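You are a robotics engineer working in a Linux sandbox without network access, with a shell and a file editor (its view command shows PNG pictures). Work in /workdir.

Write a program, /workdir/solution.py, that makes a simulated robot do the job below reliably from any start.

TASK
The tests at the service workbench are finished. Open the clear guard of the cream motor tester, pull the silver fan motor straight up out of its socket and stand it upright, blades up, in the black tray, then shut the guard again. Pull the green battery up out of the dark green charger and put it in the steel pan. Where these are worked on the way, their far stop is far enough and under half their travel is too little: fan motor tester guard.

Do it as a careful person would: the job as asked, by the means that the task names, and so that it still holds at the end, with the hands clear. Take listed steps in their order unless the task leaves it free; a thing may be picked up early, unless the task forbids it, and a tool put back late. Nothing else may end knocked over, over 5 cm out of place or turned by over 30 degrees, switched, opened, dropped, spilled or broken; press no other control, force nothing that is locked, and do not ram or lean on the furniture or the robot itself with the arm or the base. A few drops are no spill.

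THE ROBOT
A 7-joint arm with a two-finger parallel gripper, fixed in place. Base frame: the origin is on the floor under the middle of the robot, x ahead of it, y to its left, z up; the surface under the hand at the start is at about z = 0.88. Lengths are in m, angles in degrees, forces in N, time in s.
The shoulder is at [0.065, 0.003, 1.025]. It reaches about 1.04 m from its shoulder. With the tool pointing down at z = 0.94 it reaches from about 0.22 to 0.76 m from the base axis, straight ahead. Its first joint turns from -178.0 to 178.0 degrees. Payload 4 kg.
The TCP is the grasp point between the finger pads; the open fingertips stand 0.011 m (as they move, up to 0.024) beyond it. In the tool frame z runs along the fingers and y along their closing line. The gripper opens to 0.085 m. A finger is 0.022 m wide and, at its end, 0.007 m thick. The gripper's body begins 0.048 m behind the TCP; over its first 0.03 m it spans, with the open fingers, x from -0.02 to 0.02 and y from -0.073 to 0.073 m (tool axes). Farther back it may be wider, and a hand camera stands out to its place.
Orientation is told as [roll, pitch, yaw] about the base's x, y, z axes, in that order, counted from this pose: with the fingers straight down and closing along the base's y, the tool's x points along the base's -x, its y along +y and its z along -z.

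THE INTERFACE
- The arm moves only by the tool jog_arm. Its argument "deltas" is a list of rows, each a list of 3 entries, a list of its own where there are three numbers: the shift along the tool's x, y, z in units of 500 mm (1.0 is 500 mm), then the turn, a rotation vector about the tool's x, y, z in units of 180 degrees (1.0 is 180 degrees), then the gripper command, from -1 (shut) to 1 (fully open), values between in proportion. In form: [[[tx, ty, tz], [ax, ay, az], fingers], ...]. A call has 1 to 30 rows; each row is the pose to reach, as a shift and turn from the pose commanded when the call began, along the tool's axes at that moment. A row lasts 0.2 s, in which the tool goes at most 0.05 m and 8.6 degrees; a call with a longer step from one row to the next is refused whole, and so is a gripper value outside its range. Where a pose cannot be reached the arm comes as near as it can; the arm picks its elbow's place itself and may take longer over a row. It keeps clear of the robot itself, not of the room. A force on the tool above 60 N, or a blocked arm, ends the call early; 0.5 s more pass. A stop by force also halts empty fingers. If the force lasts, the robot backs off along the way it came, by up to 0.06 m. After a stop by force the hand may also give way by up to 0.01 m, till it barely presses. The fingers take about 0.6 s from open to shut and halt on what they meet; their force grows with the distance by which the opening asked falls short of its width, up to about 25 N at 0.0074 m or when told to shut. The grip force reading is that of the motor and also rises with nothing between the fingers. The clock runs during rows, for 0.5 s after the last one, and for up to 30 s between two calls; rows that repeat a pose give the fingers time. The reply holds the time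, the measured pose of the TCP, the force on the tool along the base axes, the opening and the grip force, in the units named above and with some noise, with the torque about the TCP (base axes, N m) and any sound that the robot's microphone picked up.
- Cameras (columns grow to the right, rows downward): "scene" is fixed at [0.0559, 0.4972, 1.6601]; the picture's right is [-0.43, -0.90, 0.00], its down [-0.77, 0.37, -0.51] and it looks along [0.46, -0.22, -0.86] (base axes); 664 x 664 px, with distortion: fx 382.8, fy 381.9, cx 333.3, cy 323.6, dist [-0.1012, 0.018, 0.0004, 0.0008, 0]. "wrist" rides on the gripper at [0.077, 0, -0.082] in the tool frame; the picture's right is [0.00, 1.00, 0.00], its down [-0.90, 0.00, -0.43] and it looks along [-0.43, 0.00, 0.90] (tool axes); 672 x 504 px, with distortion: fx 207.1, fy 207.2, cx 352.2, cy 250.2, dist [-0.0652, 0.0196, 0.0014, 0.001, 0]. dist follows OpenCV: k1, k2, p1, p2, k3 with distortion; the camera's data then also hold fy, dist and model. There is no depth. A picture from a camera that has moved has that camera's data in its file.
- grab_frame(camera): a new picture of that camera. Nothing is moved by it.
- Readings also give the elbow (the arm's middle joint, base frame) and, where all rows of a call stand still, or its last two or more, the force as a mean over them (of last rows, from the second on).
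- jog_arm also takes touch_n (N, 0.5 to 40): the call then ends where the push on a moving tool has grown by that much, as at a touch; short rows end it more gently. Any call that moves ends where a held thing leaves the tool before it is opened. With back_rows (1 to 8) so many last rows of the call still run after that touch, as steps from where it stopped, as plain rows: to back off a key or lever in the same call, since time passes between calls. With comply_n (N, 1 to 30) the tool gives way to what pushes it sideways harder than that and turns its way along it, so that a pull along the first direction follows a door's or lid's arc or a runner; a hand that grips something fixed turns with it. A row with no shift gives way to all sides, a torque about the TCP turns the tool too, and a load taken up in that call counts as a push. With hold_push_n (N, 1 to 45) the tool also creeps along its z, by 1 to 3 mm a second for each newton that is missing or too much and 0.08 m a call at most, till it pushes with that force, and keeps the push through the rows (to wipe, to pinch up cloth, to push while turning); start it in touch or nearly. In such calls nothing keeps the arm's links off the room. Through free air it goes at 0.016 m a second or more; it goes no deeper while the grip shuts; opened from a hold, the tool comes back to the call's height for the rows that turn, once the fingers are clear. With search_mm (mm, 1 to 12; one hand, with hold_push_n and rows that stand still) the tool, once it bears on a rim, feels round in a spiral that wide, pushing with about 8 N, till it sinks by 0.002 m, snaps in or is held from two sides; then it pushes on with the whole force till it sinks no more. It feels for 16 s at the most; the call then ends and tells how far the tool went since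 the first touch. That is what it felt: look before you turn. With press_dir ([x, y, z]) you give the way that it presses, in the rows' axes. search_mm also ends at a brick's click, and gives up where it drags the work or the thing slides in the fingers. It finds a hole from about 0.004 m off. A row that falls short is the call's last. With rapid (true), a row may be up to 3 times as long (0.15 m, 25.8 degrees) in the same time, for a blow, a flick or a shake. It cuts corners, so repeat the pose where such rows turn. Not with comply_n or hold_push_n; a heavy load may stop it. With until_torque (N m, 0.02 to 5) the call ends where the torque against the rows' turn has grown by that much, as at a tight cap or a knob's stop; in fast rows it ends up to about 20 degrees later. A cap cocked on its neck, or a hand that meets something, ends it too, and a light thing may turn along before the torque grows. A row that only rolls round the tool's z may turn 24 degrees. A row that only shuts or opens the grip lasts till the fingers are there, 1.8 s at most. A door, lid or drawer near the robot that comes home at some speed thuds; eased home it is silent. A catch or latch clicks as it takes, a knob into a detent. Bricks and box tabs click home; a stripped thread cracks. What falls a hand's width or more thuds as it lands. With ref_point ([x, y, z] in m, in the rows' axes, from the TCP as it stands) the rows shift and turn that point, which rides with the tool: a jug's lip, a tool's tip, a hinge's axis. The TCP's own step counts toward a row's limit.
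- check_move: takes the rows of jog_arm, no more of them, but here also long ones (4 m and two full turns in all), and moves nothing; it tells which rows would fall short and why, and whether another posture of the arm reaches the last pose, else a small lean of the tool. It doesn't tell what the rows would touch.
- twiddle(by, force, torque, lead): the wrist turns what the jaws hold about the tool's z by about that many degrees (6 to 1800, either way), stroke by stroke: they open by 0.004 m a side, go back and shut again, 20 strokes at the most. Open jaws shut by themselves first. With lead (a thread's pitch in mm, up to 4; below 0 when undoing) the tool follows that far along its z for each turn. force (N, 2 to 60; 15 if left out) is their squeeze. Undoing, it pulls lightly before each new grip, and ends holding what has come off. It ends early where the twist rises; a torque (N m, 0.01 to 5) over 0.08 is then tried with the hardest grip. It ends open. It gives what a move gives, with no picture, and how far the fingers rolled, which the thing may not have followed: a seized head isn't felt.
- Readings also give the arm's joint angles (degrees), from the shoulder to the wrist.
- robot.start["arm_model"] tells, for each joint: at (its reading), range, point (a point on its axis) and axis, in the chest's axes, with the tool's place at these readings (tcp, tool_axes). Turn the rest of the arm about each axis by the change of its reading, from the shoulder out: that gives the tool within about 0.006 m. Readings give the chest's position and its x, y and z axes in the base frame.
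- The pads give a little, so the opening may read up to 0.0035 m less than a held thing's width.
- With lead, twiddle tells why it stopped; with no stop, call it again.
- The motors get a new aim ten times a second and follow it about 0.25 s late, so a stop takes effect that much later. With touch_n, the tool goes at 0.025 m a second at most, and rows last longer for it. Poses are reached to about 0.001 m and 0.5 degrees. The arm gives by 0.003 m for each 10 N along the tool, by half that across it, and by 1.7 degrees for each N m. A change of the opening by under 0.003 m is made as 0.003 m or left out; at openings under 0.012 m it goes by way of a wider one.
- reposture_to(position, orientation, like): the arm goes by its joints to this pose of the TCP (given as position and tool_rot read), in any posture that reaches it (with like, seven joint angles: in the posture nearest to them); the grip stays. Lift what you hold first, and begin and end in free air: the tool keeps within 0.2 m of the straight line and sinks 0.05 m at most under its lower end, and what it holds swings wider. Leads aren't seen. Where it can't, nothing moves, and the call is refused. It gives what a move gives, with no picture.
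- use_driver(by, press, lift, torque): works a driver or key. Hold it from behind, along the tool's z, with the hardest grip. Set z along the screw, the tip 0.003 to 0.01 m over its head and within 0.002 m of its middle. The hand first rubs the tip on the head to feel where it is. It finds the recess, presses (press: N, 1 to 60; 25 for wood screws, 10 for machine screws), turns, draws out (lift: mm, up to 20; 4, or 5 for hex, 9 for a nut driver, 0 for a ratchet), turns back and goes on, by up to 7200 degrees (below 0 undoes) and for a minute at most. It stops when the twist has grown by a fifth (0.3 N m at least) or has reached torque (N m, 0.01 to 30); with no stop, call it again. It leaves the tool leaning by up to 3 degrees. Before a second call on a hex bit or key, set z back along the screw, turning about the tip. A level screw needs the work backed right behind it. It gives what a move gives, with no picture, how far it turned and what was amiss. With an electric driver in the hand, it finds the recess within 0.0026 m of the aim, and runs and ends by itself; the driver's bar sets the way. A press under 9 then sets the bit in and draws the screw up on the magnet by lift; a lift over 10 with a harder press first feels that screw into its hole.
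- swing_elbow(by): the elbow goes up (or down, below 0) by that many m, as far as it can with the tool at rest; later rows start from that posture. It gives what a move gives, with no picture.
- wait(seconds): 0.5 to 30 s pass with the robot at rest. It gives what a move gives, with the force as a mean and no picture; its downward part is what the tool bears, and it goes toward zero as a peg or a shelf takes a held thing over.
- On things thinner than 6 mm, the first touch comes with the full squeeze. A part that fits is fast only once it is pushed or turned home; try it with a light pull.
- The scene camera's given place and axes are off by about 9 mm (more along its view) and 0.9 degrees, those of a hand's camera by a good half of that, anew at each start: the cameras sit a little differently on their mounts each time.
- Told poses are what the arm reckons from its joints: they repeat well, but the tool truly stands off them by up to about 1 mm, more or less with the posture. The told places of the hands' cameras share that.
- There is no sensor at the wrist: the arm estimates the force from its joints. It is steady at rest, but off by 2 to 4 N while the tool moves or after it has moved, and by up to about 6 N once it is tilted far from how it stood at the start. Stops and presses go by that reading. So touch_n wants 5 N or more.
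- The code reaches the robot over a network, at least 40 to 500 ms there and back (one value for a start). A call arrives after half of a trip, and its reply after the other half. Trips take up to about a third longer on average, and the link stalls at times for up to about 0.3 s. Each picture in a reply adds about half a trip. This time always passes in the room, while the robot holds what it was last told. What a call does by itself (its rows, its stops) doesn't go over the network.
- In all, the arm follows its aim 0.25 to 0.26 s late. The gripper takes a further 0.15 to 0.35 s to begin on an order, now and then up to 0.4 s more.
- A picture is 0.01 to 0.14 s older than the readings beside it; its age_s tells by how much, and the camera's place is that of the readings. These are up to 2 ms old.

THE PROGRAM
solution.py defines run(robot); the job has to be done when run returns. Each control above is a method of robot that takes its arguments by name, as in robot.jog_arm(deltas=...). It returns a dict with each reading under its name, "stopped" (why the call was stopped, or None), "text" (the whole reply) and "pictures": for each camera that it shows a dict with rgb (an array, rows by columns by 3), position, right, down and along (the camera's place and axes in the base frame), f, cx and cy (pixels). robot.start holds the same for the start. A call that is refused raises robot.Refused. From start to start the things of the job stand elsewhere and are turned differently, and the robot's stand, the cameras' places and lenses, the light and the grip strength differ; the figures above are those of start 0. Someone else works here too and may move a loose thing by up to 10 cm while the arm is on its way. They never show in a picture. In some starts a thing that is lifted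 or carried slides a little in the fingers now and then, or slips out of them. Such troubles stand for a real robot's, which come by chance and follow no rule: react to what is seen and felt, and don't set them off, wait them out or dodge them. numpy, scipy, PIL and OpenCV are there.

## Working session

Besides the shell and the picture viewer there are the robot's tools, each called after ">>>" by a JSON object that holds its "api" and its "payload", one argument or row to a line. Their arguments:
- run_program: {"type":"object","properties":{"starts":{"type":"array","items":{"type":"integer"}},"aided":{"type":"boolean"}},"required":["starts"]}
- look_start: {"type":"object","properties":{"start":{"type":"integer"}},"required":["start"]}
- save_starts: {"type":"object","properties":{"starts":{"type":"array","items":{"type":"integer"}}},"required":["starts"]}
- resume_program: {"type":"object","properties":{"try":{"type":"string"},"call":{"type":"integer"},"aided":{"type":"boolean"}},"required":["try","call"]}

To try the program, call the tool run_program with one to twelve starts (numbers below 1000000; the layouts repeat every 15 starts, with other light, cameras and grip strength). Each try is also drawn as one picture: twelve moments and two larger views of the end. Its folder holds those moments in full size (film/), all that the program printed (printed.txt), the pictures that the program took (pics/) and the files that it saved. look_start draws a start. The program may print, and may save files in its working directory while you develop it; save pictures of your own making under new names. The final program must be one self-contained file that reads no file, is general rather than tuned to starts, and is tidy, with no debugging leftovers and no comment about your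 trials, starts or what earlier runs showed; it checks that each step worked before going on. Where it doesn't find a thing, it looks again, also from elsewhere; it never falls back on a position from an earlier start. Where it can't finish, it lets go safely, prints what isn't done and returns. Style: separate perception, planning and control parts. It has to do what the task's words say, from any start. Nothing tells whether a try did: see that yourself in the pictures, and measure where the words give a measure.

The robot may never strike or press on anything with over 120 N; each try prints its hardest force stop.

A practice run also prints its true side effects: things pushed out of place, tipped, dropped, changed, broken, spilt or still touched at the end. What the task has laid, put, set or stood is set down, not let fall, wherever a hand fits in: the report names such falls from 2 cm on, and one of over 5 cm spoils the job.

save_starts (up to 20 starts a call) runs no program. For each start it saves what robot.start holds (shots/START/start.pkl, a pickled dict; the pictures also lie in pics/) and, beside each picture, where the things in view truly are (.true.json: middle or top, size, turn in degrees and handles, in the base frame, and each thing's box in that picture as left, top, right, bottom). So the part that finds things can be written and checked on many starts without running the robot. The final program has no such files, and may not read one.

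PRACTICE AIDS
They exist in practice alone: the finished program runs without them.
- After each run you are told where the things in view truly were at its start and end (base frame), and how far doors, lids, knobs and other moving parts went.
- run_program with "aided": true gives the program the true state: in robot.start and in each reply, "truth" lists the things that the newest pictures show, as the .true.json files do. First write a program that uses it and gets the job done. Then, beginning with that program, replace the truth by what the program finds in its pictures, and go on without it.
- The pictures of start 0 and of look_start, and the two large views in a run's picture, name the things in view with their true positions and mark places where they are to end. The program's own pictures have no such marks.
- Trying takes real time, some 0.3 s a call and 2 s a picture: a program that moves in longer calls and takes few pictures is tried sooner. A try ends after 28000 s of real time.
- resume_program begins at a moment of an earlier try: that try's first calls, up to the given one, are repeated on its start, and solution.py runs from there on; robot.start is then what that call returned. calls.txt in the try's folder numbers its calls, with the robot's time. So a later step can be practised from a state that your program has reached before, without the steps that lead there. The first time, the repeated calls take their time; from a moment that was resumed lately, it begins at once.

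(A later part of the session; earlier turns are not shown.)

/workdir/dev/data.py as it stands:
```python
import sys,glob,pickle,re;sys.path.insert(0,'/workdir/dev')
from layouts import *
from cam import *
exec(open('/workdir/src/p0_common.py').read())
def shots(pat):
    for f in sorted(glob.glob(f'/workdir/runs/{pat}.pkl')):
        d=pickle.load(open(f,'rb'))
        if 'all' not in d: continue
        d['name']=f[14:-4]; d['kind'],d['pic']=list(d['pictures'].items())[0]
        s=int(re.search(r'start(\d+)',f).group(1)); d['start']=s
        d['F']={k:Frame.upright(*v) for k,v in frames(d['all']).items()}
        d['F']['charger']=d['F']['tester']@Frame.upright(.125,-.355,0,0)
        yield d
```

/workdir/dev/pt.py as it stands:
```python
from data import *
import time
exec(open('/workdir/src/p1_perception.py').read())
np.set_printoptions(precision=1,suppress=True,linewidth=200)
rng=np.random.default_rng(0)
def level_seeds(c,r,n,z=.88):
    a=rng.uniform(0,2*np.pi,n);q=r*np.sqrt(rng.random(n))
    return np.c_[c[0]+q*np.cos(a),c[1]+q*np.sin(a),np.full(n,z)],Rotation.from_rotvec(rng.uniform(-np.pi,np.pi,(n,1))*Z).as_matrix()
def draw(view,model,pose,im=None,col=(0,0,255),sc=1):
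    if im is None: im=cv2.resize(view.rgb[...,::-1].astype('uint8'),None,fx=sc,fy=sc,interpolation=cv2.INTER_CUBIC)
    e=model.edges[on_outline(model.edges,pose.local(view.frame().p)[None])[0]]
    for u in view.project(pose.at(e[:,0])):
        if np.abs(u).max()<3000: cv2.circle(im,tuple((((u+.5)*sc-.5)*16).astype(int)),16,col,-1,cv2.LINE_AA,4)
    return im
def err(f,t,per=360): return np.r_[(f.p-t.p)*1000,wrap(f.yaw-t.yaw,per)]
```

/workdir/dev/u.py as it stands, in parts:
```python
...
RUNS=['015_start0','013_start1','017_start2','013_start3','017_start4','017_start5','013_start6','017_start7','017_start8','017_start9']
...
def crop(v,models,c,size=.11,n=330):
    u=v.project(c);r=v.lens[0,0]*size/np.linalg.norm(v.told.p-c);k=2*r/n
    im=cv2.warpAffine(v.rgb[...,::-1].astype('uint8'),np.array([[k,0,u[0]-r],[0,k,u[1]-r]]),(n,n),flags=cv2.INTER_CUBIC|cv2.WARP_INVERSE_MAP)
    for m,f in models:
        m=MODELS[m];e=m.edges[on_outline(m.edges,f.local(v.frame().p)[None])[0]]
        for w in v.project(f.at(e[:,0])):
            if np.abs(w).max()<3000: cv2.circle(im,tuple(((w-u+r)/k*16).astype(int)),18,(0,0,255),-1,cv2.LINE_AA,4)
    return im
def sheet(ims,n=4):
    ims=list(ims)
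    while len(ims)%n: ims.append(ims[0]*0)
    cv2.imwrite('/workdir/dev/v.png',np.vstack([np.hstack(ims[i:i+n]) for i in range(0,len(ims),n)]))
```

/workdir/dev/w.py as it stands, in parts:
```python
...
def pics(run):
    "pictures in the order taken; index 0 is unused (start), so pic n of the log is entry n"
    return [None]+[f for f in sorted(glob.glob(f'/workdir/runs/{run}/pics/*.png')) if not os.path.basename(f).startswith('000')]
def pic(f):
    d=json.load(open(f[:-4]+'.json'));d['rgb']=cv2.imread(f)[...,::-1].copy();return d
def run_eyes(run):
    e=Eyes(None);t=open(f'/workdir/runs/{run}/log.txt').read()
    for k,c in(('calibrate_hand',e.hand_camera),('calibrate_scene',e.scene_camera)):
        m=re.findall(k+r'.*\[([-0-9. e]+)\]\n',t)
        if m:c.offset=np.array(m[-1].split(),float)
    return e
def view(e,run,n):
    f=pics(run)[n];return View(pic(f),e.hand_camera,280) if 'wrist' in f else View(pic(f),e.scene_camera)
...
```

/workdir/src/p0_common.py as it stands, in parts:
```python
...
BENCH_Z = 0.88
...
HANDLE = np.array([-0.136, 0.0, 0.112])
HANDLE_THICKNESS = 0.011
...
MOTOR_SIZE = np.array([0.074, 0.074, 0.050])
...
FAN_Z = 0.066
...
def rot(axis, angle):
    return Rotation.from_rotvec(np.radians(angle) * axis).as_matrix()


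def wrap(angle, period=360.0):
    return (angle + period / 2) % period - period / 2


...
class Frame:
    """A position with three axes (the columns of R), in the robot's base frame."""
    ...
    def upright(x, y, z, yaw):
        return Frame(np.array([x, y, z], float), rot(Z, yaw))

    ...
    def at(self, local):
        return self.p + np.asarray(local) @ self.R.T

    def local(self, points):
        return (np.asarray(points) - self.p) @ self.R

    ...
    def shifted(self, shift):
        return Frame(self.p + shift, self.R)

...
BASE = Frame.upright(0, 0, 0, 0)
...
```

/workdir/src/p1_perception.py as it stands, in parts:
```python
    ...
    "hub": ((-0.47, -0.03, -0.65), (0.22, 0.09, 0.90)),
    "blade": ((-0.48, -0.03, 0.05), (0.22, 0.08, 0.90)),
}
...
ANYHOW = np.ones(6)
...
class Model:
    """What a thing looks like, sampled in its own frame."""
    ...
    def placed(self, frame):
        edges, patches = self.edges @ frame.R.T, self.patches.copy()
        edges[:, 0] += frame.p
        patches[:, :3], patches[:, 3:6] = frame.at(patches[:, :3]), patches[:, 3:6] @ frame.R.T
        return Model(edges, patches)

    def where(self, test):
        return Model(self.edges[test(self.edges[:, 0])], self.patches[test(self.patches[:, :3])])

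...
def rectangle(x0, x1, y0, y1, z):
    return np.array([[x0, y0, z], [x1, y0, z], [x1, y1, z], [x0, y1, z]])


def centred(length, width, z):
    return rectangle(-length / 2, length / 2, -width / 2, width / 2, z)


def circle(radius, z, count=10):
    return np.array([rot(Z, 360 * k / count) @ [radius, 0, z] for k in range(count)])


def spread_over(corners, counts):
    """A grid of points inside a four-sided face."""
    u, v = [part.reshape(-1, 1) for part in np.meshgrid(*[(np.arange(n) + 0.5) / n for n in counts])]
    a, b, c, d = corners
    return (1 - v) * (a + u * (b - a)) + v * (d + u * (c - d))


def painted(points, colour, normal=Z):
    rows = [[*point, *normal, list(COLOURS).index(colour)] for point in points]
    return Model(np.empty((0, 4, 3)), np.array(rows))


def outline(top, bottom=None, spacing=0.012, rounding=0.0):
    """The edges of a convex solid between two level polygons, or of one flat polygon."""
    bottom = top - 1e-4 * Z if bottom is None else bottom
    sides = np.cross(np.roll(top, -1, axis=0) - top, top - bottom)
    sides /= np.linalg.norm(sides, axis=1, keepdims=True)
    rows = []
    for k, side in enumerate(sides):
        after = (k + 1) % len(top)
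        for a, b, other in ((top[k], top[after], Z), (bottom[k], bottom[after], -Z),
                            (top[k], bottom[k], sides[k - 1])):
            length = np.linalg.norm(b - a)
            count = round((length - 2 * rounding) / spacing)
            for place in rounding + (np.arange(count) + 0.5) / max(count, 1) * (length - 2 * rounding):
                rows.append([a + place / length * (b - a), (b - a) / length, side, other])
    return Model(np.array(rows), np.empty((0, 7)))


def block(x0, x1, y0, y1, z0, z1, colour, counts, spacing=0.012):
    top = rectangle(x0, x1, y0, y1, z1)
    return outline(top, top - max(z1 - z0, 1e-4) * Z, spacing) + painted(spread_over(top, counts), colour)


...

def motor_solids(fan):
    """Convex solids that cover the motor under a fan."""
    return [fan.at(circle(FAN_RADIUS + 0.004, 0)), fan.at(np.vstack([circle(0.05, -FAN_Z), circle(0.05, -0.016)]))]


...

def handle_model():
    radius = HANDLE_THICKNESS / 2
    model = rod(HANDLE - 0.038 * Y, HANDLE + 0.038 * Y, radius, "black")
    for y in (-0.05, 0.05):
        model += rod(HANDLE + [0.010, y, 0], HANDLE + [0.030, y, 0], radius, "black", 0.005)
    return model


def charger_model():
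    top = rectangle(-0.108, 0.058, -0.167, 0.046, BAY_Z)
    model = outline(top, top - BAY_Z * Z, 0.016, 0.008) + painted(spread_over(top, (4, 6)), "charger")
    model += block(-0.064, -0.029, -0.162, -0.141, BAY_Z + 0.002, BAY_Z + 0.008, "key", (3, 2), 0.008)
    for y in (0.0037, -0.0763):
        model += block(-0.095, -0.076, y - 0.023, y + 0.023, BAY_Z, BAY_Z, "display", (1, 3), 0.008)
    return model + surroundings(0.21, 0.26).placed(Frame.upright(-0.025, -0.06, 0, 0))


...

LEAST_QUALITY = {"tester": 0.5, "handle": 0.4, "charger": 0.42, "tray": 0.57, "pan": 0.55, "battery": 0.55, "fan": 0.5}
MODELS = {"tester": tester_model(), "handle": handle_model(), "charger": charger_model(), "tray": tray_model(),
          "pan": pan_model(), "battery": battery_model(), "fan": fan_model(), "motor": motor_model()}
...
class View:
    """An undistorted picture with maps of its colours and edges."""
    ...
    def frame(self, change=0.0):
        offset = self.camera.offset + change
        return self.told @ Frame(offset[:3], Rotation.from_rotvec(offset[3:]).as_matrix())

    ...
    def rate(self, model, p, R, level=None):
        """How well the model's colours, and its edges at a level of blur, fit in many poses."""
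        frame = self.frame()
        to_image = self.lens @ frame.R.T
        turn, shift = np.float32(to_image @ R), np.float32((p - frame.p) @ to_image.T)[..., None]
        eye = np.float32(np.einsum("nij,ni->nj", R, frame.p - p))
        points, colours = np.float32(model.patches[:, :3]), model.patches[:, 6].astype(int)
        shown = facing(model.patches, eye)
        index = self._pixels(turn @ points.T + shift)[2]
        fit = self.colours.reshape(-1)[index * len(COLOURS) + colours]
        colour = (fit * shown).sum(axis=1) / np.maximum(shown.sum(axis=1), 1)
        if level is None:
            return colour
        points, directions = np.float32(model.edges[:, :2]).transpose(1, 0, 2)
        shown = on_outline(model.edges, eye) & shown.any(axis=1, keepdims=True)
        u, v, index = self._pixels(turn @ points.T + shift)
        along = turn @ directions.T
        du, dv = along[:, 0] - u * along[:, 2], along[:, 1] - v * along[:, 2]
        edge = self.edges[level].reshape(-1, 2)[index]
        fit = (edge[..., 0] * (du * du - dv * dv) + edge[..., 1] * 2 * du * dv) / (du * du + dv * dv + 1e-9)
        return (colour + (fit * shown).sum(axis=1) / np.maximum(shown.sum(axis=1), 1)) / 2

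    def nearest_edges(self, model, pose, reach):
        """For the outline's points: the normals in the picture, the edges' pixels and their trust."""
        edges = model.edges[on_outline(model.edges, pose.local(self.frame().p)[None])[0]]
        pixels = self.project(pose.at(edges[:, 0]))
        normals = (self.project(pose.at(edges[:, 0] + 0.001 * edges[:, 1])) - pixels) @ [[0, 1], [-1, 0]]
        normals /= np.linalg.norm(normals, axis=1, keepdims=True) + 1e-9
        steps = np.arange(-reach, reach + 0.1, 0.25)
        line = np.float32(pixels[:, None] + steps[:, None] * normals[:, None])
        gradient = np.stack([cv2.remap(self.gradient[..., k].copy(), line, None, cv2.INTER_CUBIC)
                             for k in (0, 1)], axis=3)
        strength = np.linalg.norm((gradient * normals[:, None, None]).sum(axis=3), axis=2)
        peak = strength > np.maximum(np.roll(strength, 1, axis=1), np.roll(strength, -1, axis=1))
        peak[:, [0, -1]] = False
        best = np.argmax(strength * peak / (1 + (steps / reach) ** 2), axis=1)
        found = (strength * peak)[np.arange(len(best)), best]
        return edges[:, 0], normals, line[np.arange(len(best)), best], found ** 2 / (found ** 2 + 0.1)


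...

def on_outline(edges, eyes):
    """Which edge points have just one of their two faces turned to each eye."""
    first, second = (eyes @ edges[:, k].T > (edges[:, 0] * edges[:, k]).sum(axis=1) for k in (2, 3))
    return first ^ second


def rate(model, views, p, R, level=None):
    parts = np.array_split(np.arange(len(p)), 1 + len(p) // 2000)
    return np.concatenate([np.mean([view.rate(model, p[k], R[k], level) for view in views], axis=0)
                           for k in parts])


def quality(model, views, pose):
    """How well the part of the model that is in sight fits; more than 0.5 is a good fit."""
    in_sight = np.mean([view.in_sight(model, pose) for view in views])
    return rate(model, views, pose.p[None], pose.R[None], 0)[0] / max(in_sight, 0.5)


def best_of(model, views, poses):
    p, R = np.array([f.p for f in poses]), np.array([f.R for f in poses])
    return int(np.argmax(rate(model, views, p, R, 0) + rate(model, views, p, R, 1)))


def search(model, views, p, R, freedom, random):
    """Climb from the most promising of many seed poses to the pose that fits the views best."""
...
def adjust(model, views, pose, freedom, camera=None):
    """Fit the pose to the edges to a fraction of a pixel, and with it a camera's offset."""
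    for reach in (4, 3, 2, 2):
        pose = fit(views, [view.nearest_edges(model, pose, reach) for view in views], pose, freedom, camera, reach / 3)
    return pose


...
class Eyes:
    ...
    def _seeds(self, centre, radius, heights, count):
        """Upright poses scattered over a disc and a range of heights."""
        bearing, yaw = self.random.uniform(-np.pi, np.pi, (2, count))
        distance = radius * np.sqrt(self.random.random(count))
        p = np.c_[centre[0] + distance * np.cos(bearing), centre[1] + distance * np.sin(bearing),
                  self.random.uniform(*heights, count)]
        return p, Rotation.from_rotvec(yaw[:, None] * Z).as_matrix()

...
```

View /workdir/dev/v.png

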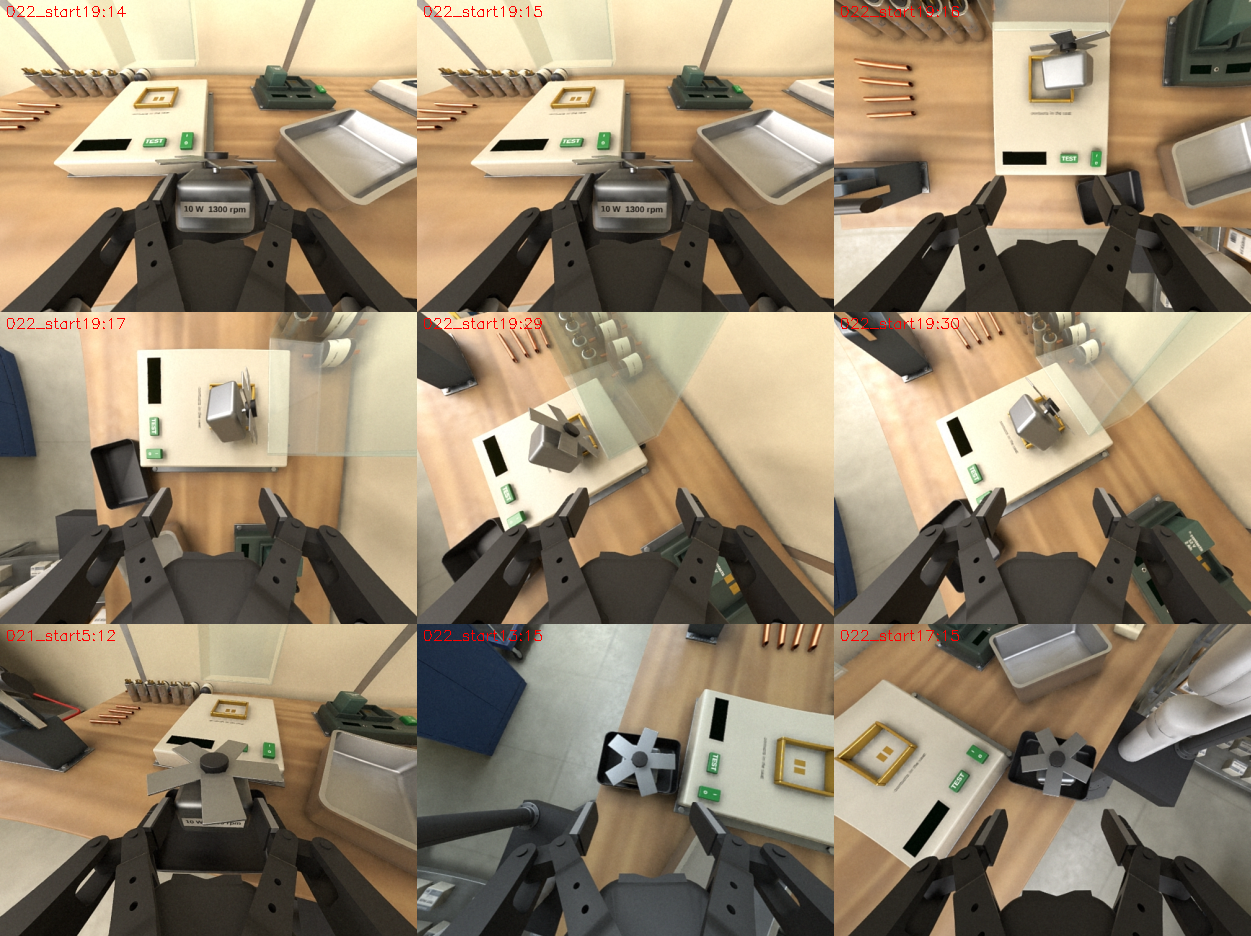

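```bash
cd /workdir/dev && cat > u10.py <<'E'
from u import *
exec(open('../src/p2_planning.py').read());exec(open('../src/p3_control.py').read())
d=next(shots('015_start6/*motor_up'));print(d.keys());print([t for t in d['all'] if 'fan motor'==t['name']] if isinstance(d['all'],list) else d['all'].keys())
E
python u10.py 2>&1 | cut -c1-900; cat layouts.py | head -30; cat ../runs/022_start19/calls.txt | sed -n 60,85p | cut -c1-150
```

```text
dict_keys(['pictures', 'truth', 'all', 'p', 'R', 'q', 'opening', 'name', 'kind', 'pic', 'start', 'F'])
dict_keys(['fan motor tester guard', 'fan motor', 'tray', 'tool battery', 'red pan', 'fan motor tester power switch', 'fan motor tester test key', 'deli tray', 'fan motor blades', 'flaring tool screw', 'motor capacitor', 'filter drier', 'drip pan', 'battery charger power switch'])
import json,pickle,numpy as np
def layout(s):
    d=pickle.load(open(f'/workdir/shots/{s}/start.pkl','rb'));T={}
    for c in ('wrist','scene'):
        for t in json.load(open(f'/workdir/shots/{s}/pics/000_{c}.true.json'))['things']: T[t['name']]=t
    return d,frames(T)
def frames(T):
    o={}
    if 'fan motor tester guard' in T:
        g=T['fan motor tester guard'];a=g['axis'];yaw=np.degrees(np.arctan2(-a[0],a[1]));c,s=np.cos(np.radians(yaw)),np.sin(np.radians(yaw))
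        o['tester']=(g['pivot'][0]-.106*c,g['pivot'][1]-.106*s,.88,yaw)
    for n,k in (('tray','tray'),('red pan','pan')):
        if n in T:o[k]=(*T[n]['top'][:2],.88,T[n]['yaw'])
    for n,k in (('tool battery','battery'),('fan motor','motor')):
        if n in T:o[k]=(*T[n]['centre'][:2],T[n]['foot_top_z'][0],T[n]['yaw']+90)
    return o
60 115.2 s wait
61 115.3 s grab_frame
62 117.3 s jog_arm
63 118.8 s jog_arm
64 120.0 s jog_arm
65 121.8 s jog_arm
66 127.3 s jog_arm
67 128.4 s jog_arm
68 129.7 s jog_arm
69 133.1 s jog_arm
70 134.8 s jog_arm
71 136.4 s jog_arm
72 139.7 s reposture_to
73 140.8 s wait
74 140.9 s grab_frame
75 144.2 s reposture_to
76 147.2 s reposture_to
77 150.1 s reposture_to
78 152.9 s reposture_to
79 156.2 s reposture_to
80 159.4 s reposture_to
81 160.5 s wait
82 160.7 s grab_frame
83 163.6 s reposture_to
84 164.7 s wait
85 164.8 s grab_frame
```

```bash
cd /workdir/dev && cat > u10.py <<'E'
from u import *
for run in RUNS+['015_start2','015_start6','016_start0','014_start0']:
    for tag,name in(('motor','fan motor'),('bat','tool battery')):
        o=[];ref=None
        for st in('grip','up','mid','over','down'):
            for d in list(shots(f'{run}/*{tag}_{st}'))[:1]:
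                t=[x for x in d['truth'] if x['name']==name]
                if not t: continue
                l=Frame(d['p'],d['R']).local(np.array(t[0]['centre']))*1000
                if tag=='motor':
                    b=[x for x in d['truth'] if x['name']=='fan motor blades']
                    w=(np.array(b[0]['centre'])-t[0]['centre'])@d['R'] if b else np.ones(3);l=np.r_[l,np.degrees(np.arctan2(w[0],-w[2]))]
                if ref is None: ref=l
                o.append((st,l-ref))
        if o and max(np.abs(x[1]).max() for x in o)>3.5: print(run,tag,*['%s%s'%(a,np.round(b)) for a,b in o[1:]])
E
python u10.py 2>&1 | cut -c1-200
```

```text
017_start2 bat up[-3.  0. 23.] over[-3. -0. 24.] down[-4. -1. 23.]
013_start6 motor up[ 1. -0.  1. -0.] mid[-1. -0.  2.  6.] over[-1.  0.  1.  6.] down[ 0. -0.  1.  4.]
013_start6 bat up[-1. -0.  0.] over[-3. -1.  9.] down[-2. -1. 10.]
015_start6 motor up[ 0.  0. -0.  1.] mid[2. 0. 1. 1.] over[-1.  0.  1.  2.] down[-7.  0.  3.  5.]
```

```bash
cd /workdir/dev && cat > u11.py <<'E'
from w import *
run='022_start19';e=run_eyes(run);ims=[]
im=cv2.imread(pics(run)[15])[215:415,240:460];ims.append(cv2.resize(im,(330,330),interpolation=cv2.INTER_CUBIC))
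for n in (16,17,18,19,21,22,24,26,29,30,31):
    v=View(pic(pics(run)[n]),e.hand_camera);ims.append(crop(v,[],np.array([.481,-.48,.99]),.085))
sheet(ims,4)
E
python u11.py
```

```text
(no output)
```

View /workdir/dev/v.png

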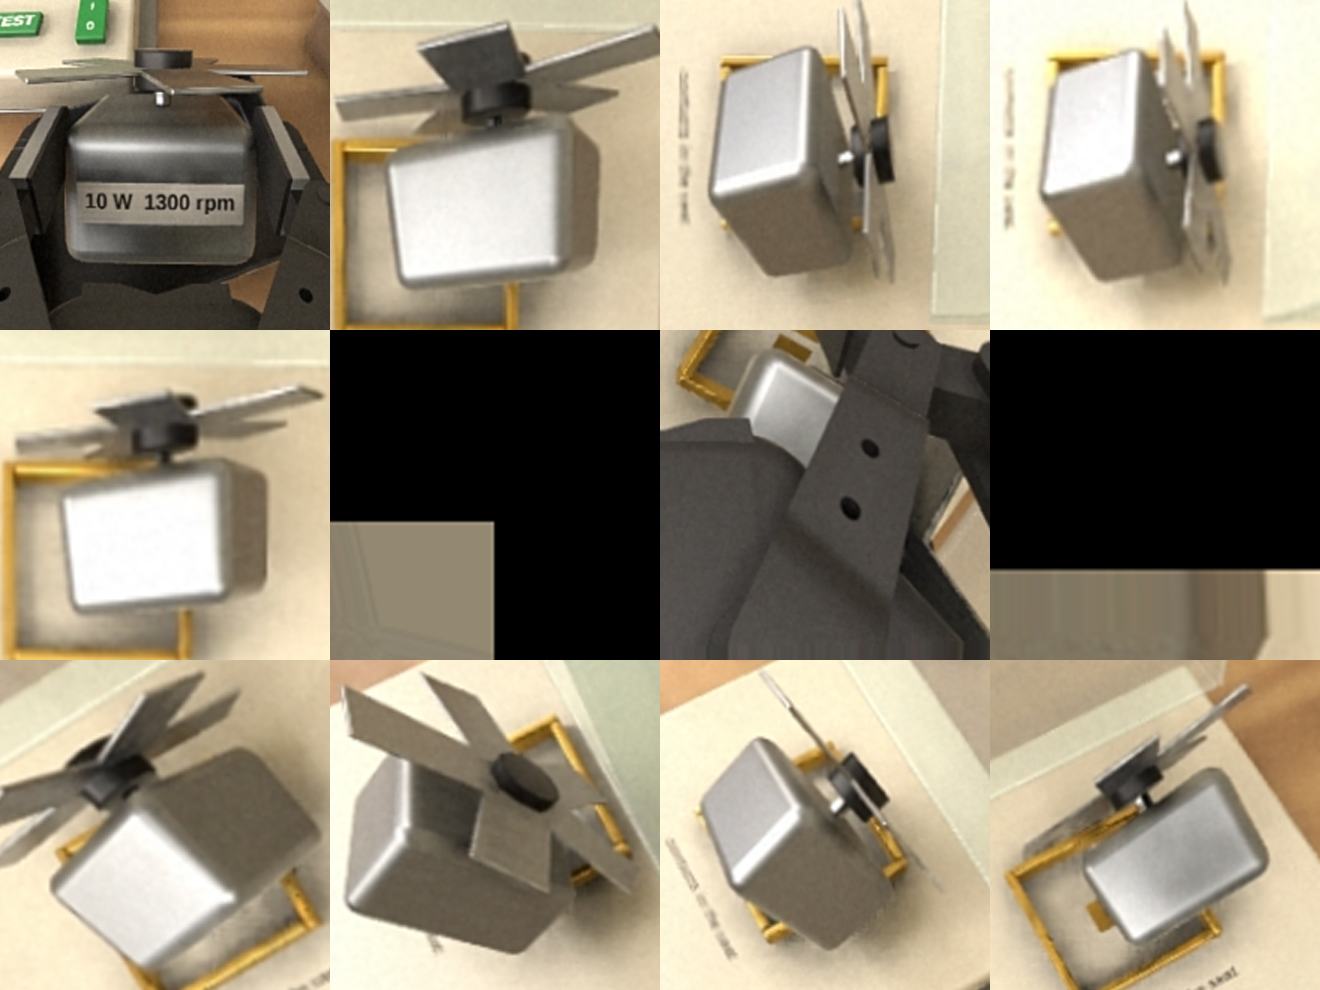

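```bash
cd /workdir/dev && cat > m1.py <<'E'
from w import *
exec(open('../src/p2_planning.py').read())
def rounded_box(size, radius, colour, spacing=0.008):
    inner, rows, faces = np.array(size) / 2 - radius, [], []
    for along, half in zip(np.eye(3), inner):
        count = round(2 * half / spacing)
        for angle, k in itertools.product(range(15, 360, 30), range(count)):
            out = rot(along, angle) @ np.roll(along, 1)
            point = np.sign(out.round(6)) * inner + radius * out + ((2 * k + 1) / count - 1) * half * along
            rows.append([point, along, rot(along, -15) @ out, rot(along, 15) @ out])
    for axis, side in itertools.product(range(3), (-1, 1)):
        points = spread_over(np.roll(centred(2, 2, side), axis + 1, axis=1) * size / 2, (3, 3))
        faces.append(painted(points, colour, side * np.eye(3)[axis]))
    return sum(faces, Model(np.array(rows), np.empty((0, 7))))
def fan_model():
    model = outline(circle(0.014, 0.008), circle(0.014, -0.008), 0.008) + painted(circle(0.007, 0.008), "hub")
    for out in circle(1, 0):
        model += painted([0.014 * out + 0.004 * Z, 0.014 * out - 0.004 * Z], "hub", out)
    blade = block(0.016, 0.062, -0.014, 0.014, 0.0, 0.0, "blade", (3, 2), 0.009).where(lambda p: p[:, 0] > 0.02)
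    for k in range(5):
        model += blade.placed(Frame.upright(0, 0, 0, 72 * k))
    return model
BODY=rounded_box(MOTOR_SIZE,.006,'blade').placed(Frame.upright(0,0,.025-FAN_Z,0));FAN=fan_model()
def whole(turn): return FAN+BODY.placed(Frame.upright(0,0,0,turn))
def find_motor(e,views,seeds):
    pose=search(whole(0),views,*seeds,ANYHOW,e.random)
    for _ in range(2):
        fans=[pose@Frame.upright(0,0,0,a) for a in range(-36,36,2)];pose=fans[best_of(FAN,views,fans)]
        turn=best_of(BODY,views,[pose@Frame.upright(0,0,0,a) for a in range(90)])
        pose=adjust(whole(turn),views,pose,ANYHOW)
    return pose@Frame.upright(0,0,-FAN_Z,turn),quality(whole(turn),views,pose),pose,turn
def loose(e,centre,radius,n=None):
    p, R = e._seeds(centre, radius, (BENCH_Z + 0.02, BENCH_Z + 0.14), n or int(60000 + 2e6 * radius ** 2))
    tilts = e._seeds(Z, 1.0, (0, 0), len(p))[0] * e.random.choice([0.3, 1.8], (len(p), 1))
    return p, Rotation.from_rotvec(tilts).as_matrix() @ R
np.set_printoptions(precision=3)
if __name__=='__main__':
    ims=[]
    for run,ns,c,r in [('022_start19',(16,17),(.511,-.443),.15),('022_start19',(18,19),(.511,-.443),.3),('022_start19',(29,),(.511,-.643),.2),('022_start19',(30,31),(.485,-.5),.02),('022_start19',(26,27,28),(.311,-.443),.2),('022_start19',(20,),(.711,-.443),.2),('022_start19',(23,24,25),(.511,-.242),.2),
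        ('021_start12',(16,17,18),(.446,-.166),.15),('021_start12',(19,20,21),(.452,-.183),.02),('022_start13',(16,17,18),(.27,.37),.15),('022_start17',(16,17,18),(.3,-.17),.15),('022_start17',(14,15),(.3,-.17),.03)]:
        e=run_eyes(run);vs=[view(e,run,n) for n in ns];t0=time.time()
        m,q,f,turn=find_motor(e,vs,loose(e,c,r));print(run,ns,'q%.2f'%q,'fan',f.p,'mid',m.at(.029*Z),'tilt %.0f yaw %.0f %.0fs'%(m.tilt,wrap(m.yaw,90),time.time()-t0))
        MODELS['w']=whole(turn);ims.append(crop(vs[0],[('w',f)],f.p,.1,260))
    sheet(ims,4)
E
python m1.py
```

```text
022_start19 (16, 17) q0.56 fan [ 0.484 -0.502  0.995] mid [ 0.481 -0.467  0.984] tilt 72 yaw -28 2s
022_start19 (18, 19) q0.57 fan [ 0.483 -0.501  1.002] mid [ 0.49  -0.535  1.015] tilt 111 yaw 18 3s
022_start19 (29,) q0.65 fan [ 0.377 -0.536  0.86 ] mid [ 0.413 -0.546  0.863] tilt 95 yaw -16 1s
022_start19 (30, 31) q0.68 fan [ 0.483 -0.501  1.002] mid [ 0.479 -0.467  0.988] tilt 67 yaw -5 1s
022_start19 (26, 27, 28) q0.67 fan [ 0.374 -0.369  0.884] mid [ 0.41  -0.368  0.891] tilt 101 yaw -17 3s
022_start19 (20,) q0.59 fan [ 0.653 -0.438  0.982] mid [ 0.616 -0.434  0.978] tilt 83 yaw -1 1s
022_start19 (23, 24, 25) q0.48 fan [ 0.383 -0.329  0.939] mid [ 0.419 -0.329  0.931] tilt 78 yaw 15 3s
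021_start12 (16, 17, 18) q0.74 fan [ 0.452 -0.183  0.951] mid [ 0.453 -0.184  0.914] tilt 1 yaw 6 3s
021_start12 (19, 20, 21) q0.66 fan [ 0.452 -0.184  0.95 ] mid [ 0.452 -0.184  0.913] tilt 1 yaw 1 2s
022_start13 (16, 17, 18) q0.69 fan [0.27  0.384 0.953] mid [0.27  0.384 0.916] tilt 0 yaw 7 3s
022_start17 (16, 17, 18) q0.73 fan [ 0.294 -0.169  0.951] mid [ 0.294 -0.17   0.914] tilt 1 yaw 27 3s
022_start17 (14, 15) q0.73 fan [ 0.294 -0.169  0.95 ] mid [ 0.294 -0.17   0.913] tilt 1 yaw 31 2s
```

View /workdir/dev/v.png

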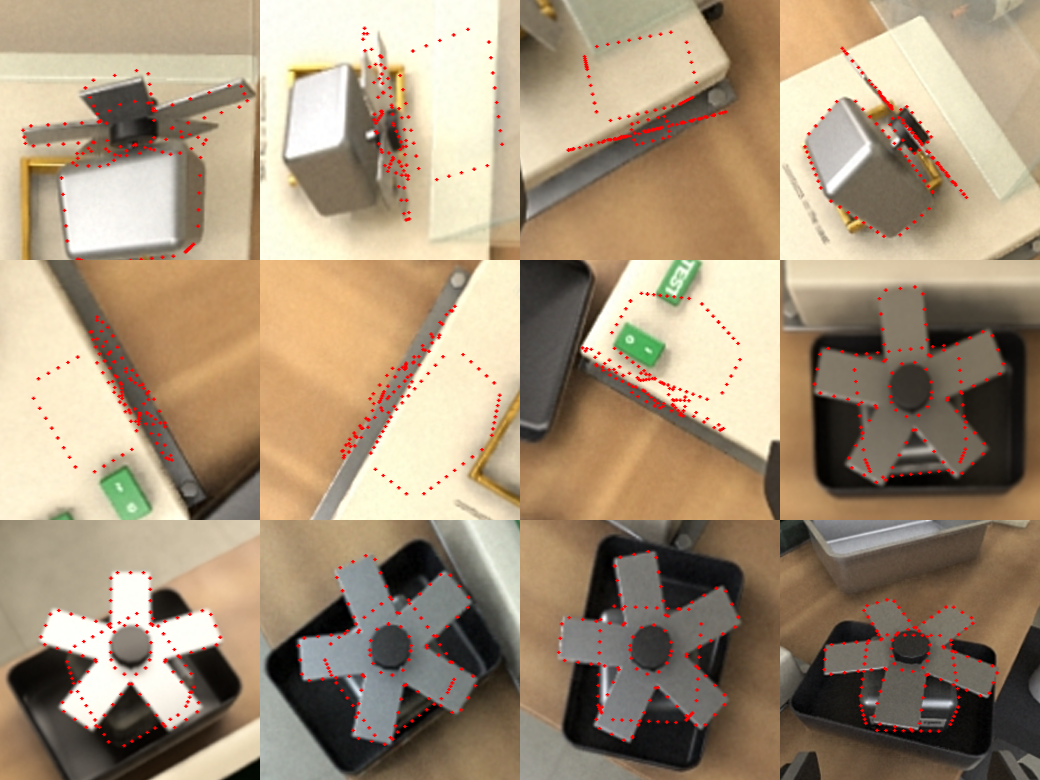

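```bash
cd /workdir && cp src/p1_perception.py dev/p1_before_weights.py && python - <<'E'
p='src/p1_perception.py';s=open(p).read()
def rep(a,b):
    global s
    assert s.count(a)==1,a
    s=s.replace(a,b)
rep(s[s.index('def outline('):s.index('def motor_solids')],'''def along_sides(corners, ends, normals, others, spacing, rounding):
    """Edge points between each corner and its end, short of the rounded part at both."""
    rows = []
    for a, b, normal, other in zip(*np.broadcast_arrays(corners, ends, normals, others)):
        length = np.linalg.norm(b - a)
        count = round((length - 2 * rounding) / spacing)
        for place in rounding + (np.arange(count) + 0.5) / max(count, 1) * (length - 2 * rounding):
            rows.append([a + place / length * (b - a), (b - a) / length, normal, other])
    return Model(np.reshape(rows, (-1, 4, 3)), np.empty((0, 7)))


def outline(top, bottom=None, spacing=0.012, rounding=0.0):
    """The edges of a convex solid between two level polygons, or of one flat polygon."""
    after = np.roll(top, -1, axis=0)
    if bottom is None:
        return along_sides(top, after, Z, -Z, spacing, rounding)
    sides = np.cross(after - top, top - bottom)
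    sides /= np.linalg.norm(sides, axis=1, keepdims=True)
    return (along_sides(top, after, sides, Z, spacing, rounding)
            + along_sides(bottom, np.roll(bottom, -1, axis=0), sides, -Z, spacing, rounding)
            + along_sides(top, bottom, sides, np.roll(sides, 1, axis=0), spacing, rounding))


def block(x0, x1, y0, y1, z0, z1, colour, counts, spacing=0.012):
    top = rectangle(x0, x1, y0, y1, z1)
    return outline(top, top - (z1 - z0) * Z if z1 > z0 else None, spacing) + painted(spread_over(top, counts), colour)


def rounded_box(middle, size, radius, colour, spacing=0.008):
    """A box with rounded edges; it is a rod where it is just two radii wide and high."""
    inner, parts = np.array(size) / 2 - radius, []
    for along, half in zip(np.eye(3), inner):
        for angle in range(15, 360 * (half > 0), 30):
            out = rot(along, angle) @ np.roll(along, 1)
            point = np.sign(out.round(6)) * inner + radius * out
            normals = rot(along, -15) @ out, rot(along, 15) @ out
            parts.append(along_sides([point - half * along], point + half * along, *normals, spacing, 0.0))
    for axis, side in itertools.product(range(3), (-1, 1)):
        points = spread_over(np.roll(centred(2, 2, side), axis + 1, axis=1) * inner, (3, 3))
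        parts.append(painted(np.unique(points, axis=0), colour, side * np.eye(3)[axis]))
    return sum(parts[1:], parts[0]).placed(BASE.shifted(middle))


''')
rep(s[s.index('def handle_model'):s.index('def charger_model')],'''def handle_model():
    width = HANDLE_THICKNESS
    model = rounded_box(HANDLE, (width, 0.087, width), width / 2, "black")
    for y in (-0.05, 0.05):
        model += rounded_box(HANDLE + [0.02, y, 0], (0.031, width, width), width / 2, "black", 0.005)
    return model


''')
rep(s[s.index('def fan_model'):s.index('LEAST_QUALITY =')],'''def fan_model():
    """About the middle of the blades."""
    model = outline(circle(0.014, 0.008), circle(0.014, -0.008), 0.008) + painted(circle(0.007, 0.008), "hub")
    for out in circle(1, 0):
        model += painted([0.014 * out + 0.004 * Z, 0.014 * out - 0.004 * Z], "hub", out)
    blade = block(0.016, 0.062, -0.014, 0.014, 0.0, 0.0, "silver", (3, 2), 0.009).where(lambda p: p[:, 0] > 0.02)
    for k in range(5):
        model += blade.placed(Frame.upright(0, 0, 0, 72 * k))
    return model


def motor_model():
    """The body, about the middle of the blades above it."""
    return rounded_box((MOTOR_SIZE[2] / 2 - FAN_Z) * Z, MOTOR_SIZE, 0.006, "silver")


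''')
rep('''    "blade": ((''','''    "silver": ((''')
rep('''        shown = on_outline(model.edges, eye) & shown.any(axis=1, keepdims=True)''','''        shown = prominence(model.edges, eye) * shown.any(axis=1, keepdims=True)''')
rep('''model.edges[on_outline(model.edges, pose.local(self.frame().p)[None])[0]]''','''model.edges[prominence(model.edges, pose.local(self.frame().p)[None])[0] > 0.15]''')
rep(s[s.index('def on_outline'):s.index('def rate(model')],'''def prominence(edges, eyes):
    """How much of each edge each eye sees on the outline, where just one of its two faces is turned to it."""
    first, second = (eyes @ edges[:, k].T - (edges[:, 0] * edges[:, k]).sum(axis=1) for k in (2, 3))
    scale = np.linalg.norm(eyes, axis=1, keepdims=True) * np.linalg.norm(edges[:, 2] - edges[:, 3], axis=1)
    return np.float32((first * second < 0) * np.abs(first - second) / scale)


''')
open(p,'w').write(s)
E
cd dev; cat >> pt.py <<'E'
def on_outline(e,eyes): return prominence(e,eyes)>0.05
E
python - <<'E'
s=open('m1.py').read()
a=s.index('def rounded_box');b=s.index('def whole')
open('m1.py','w').write(s[:a]+"BODY=MODELS['motor'];FAN=MODELS['fan']\n"+s[b:])
E
python m1.py
```

```text
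022_start19 (16, 17) q0.58 fan [ 0.48  -0.504  1.004] mid [ 0.477 -0.47   0.988] tilt 64 yaw -6 2s
022_start19 (18, 19) q0.56 fan [ 0.484 -0.502  0.999] mid [ 0.478 -0.467  0.987] tilt 71 yaw -43 3s
022_start19 (29,) q0.66 fan [ 0.366 -0.551  0.936] mid [ 0.403 -0.551  0.94 ] tilt 95 yaw 1 1s
022_start19 (30, 31) q0.68 fan [ 0.484 -0.5    1.   ] mid [ 0.479 -0.467  0.986] tilt 67 yaw -44 1s
022_start19 (26, 27, 28) q0.60 fan [ 0.372 -0.477  0.885] mid [ 0.409 -0.477  0.893] tilt 101 yaw 27 3s
022_start19 (20,) q0.56 fan [ 0.653 -0.452  0.988] mid [ 0.616 -0.456  0.984] tilt 83 yaw 3 1s
022_start19 (23, 24, 25) q0.44 fan [ 0.482 -0.441  0.941] mid [ 0.486 -0.409  0.922] tilt 59 yaw -14 3s
021_start12 (16, 17, 18) q0.74 fan [ 0.452 -0.183  0.951] mid [ 0.452 -0.184  0.914] tilt 1 yaw 4 3s
021_start12 (19, 20, 21) q0.67 fan [ 0.452 -0.184  0.95 ] mid [ 0.453 -0.184  0.913] tilt 0 yaw 12 2s
022_start13 (16, 17, 18) q0.69 fan [0.27  0.384 0.953] mid [0.269 0.384 0.916] tilt 0 yaw 9 3s
022_start17 (16, 17, 18) q0.72 fan [ 0.294 -0.169  0.95 ] mid [ 0.294 -0.17   0.913] tilt 1 yaw 29 3s
022_start17 (14, 15) q0.73 fan [ 0.294 -0.169  0.95 ] mid [ 0.294 -0.17   0.913] tilt 1 yaw 30 2s
```

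```bash
cd /workdir/dev && python - <<'E'
s=open('m1.py').read()
s=s.replace("""'fan',f.p,""","""'col %.2f edge %.2f body %.2f'%parts(whole(turn),vs,f,turn),""").replace("np.set_printoptions","""def parts(m,vs,f,turn):
    def one(m):
        c=rate(m,vs,f.p[None],f.R[None])[0];return c,2*rate(m,vs,f.p[None],f.R[None],0)[0]-c
    return *one(m),one(BODY.placed(Frame.upright(0,0,0,turn)))[1]
np.set_printoptions""")
open('m1.py','w').write(s)
E
python m1.py
```

```text
022_start19 (16, 17) q0.58 col 0.69 edge 0.47 body 0.65 mid [ 0.477 -0.47   0.988] tilt 64 yaw -6 2s
022_start19 (18, 19) q0.56 col 0.59 edge 0.54 body 0.62 mid [ 0.478 -0.467  0.987] tilt 71 yaw -43 4s
022_start19 (29,) q0.66 col 0.84 edge 0.42 body 0.48 mid [ 0.403 -0.551  0.94 ] tilt 95 yaw 1 1s
022_start19 (30, 31) q0.68 col 0.77 edge 0.59 body 0.62 mid [ 0.479 -0.467  0.986] tilt 67 yaw -44 2s
022_start19 (26, 27, 28) q0.60 col 0.87 edge 0.34 body 0.32 mid [ 0.409 -0.477  0.893] tilt 101 yaw 27 4s
022_start19 (20,) q0.56 col 0.73 edge 0.39 body 0.47 mid [ 0.616 -0.456  0.984] tilt 83 yaw 3 1s
022_start19 (23, 24, 25) q0.44 col 0.70 edge 0.17 body 0.15 mid [ 0.486 -0.409  0.922] tilt 59 yaw -14 4s
021_start12 (16, 17, 18) q0.74 col 0.94 edge 0.55 body 0.19 mid [ 0.452 -0.184  0.914] tilt 1 yaw 4 3s
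021_start12 (19, 20, 21) q0.67 col 0.80 edge 0.54 body 0.18 mid [ 0.453 -0.184  0.913] tilt 0 yaw 12 3s
022_start13 (16, 17, 18) q0.69 col 0.86 edge 0.52 body 0.15 mid [0.269 0.384 0.916] tilt 0 yaw 9 3s
022_start17 (16, 17, 18) q0.72 col 0.90 edge 0.55 body 0.17 mid [ 0.294 -0.17   0.913] tilt 1 yaw 29 3s
022_start17 (14, 15) q0.73 col 0.93 edge 0.52 body 0.25 mid [ 0.294 -0.17   0.913] tilt 1 yaw 30 2s
```

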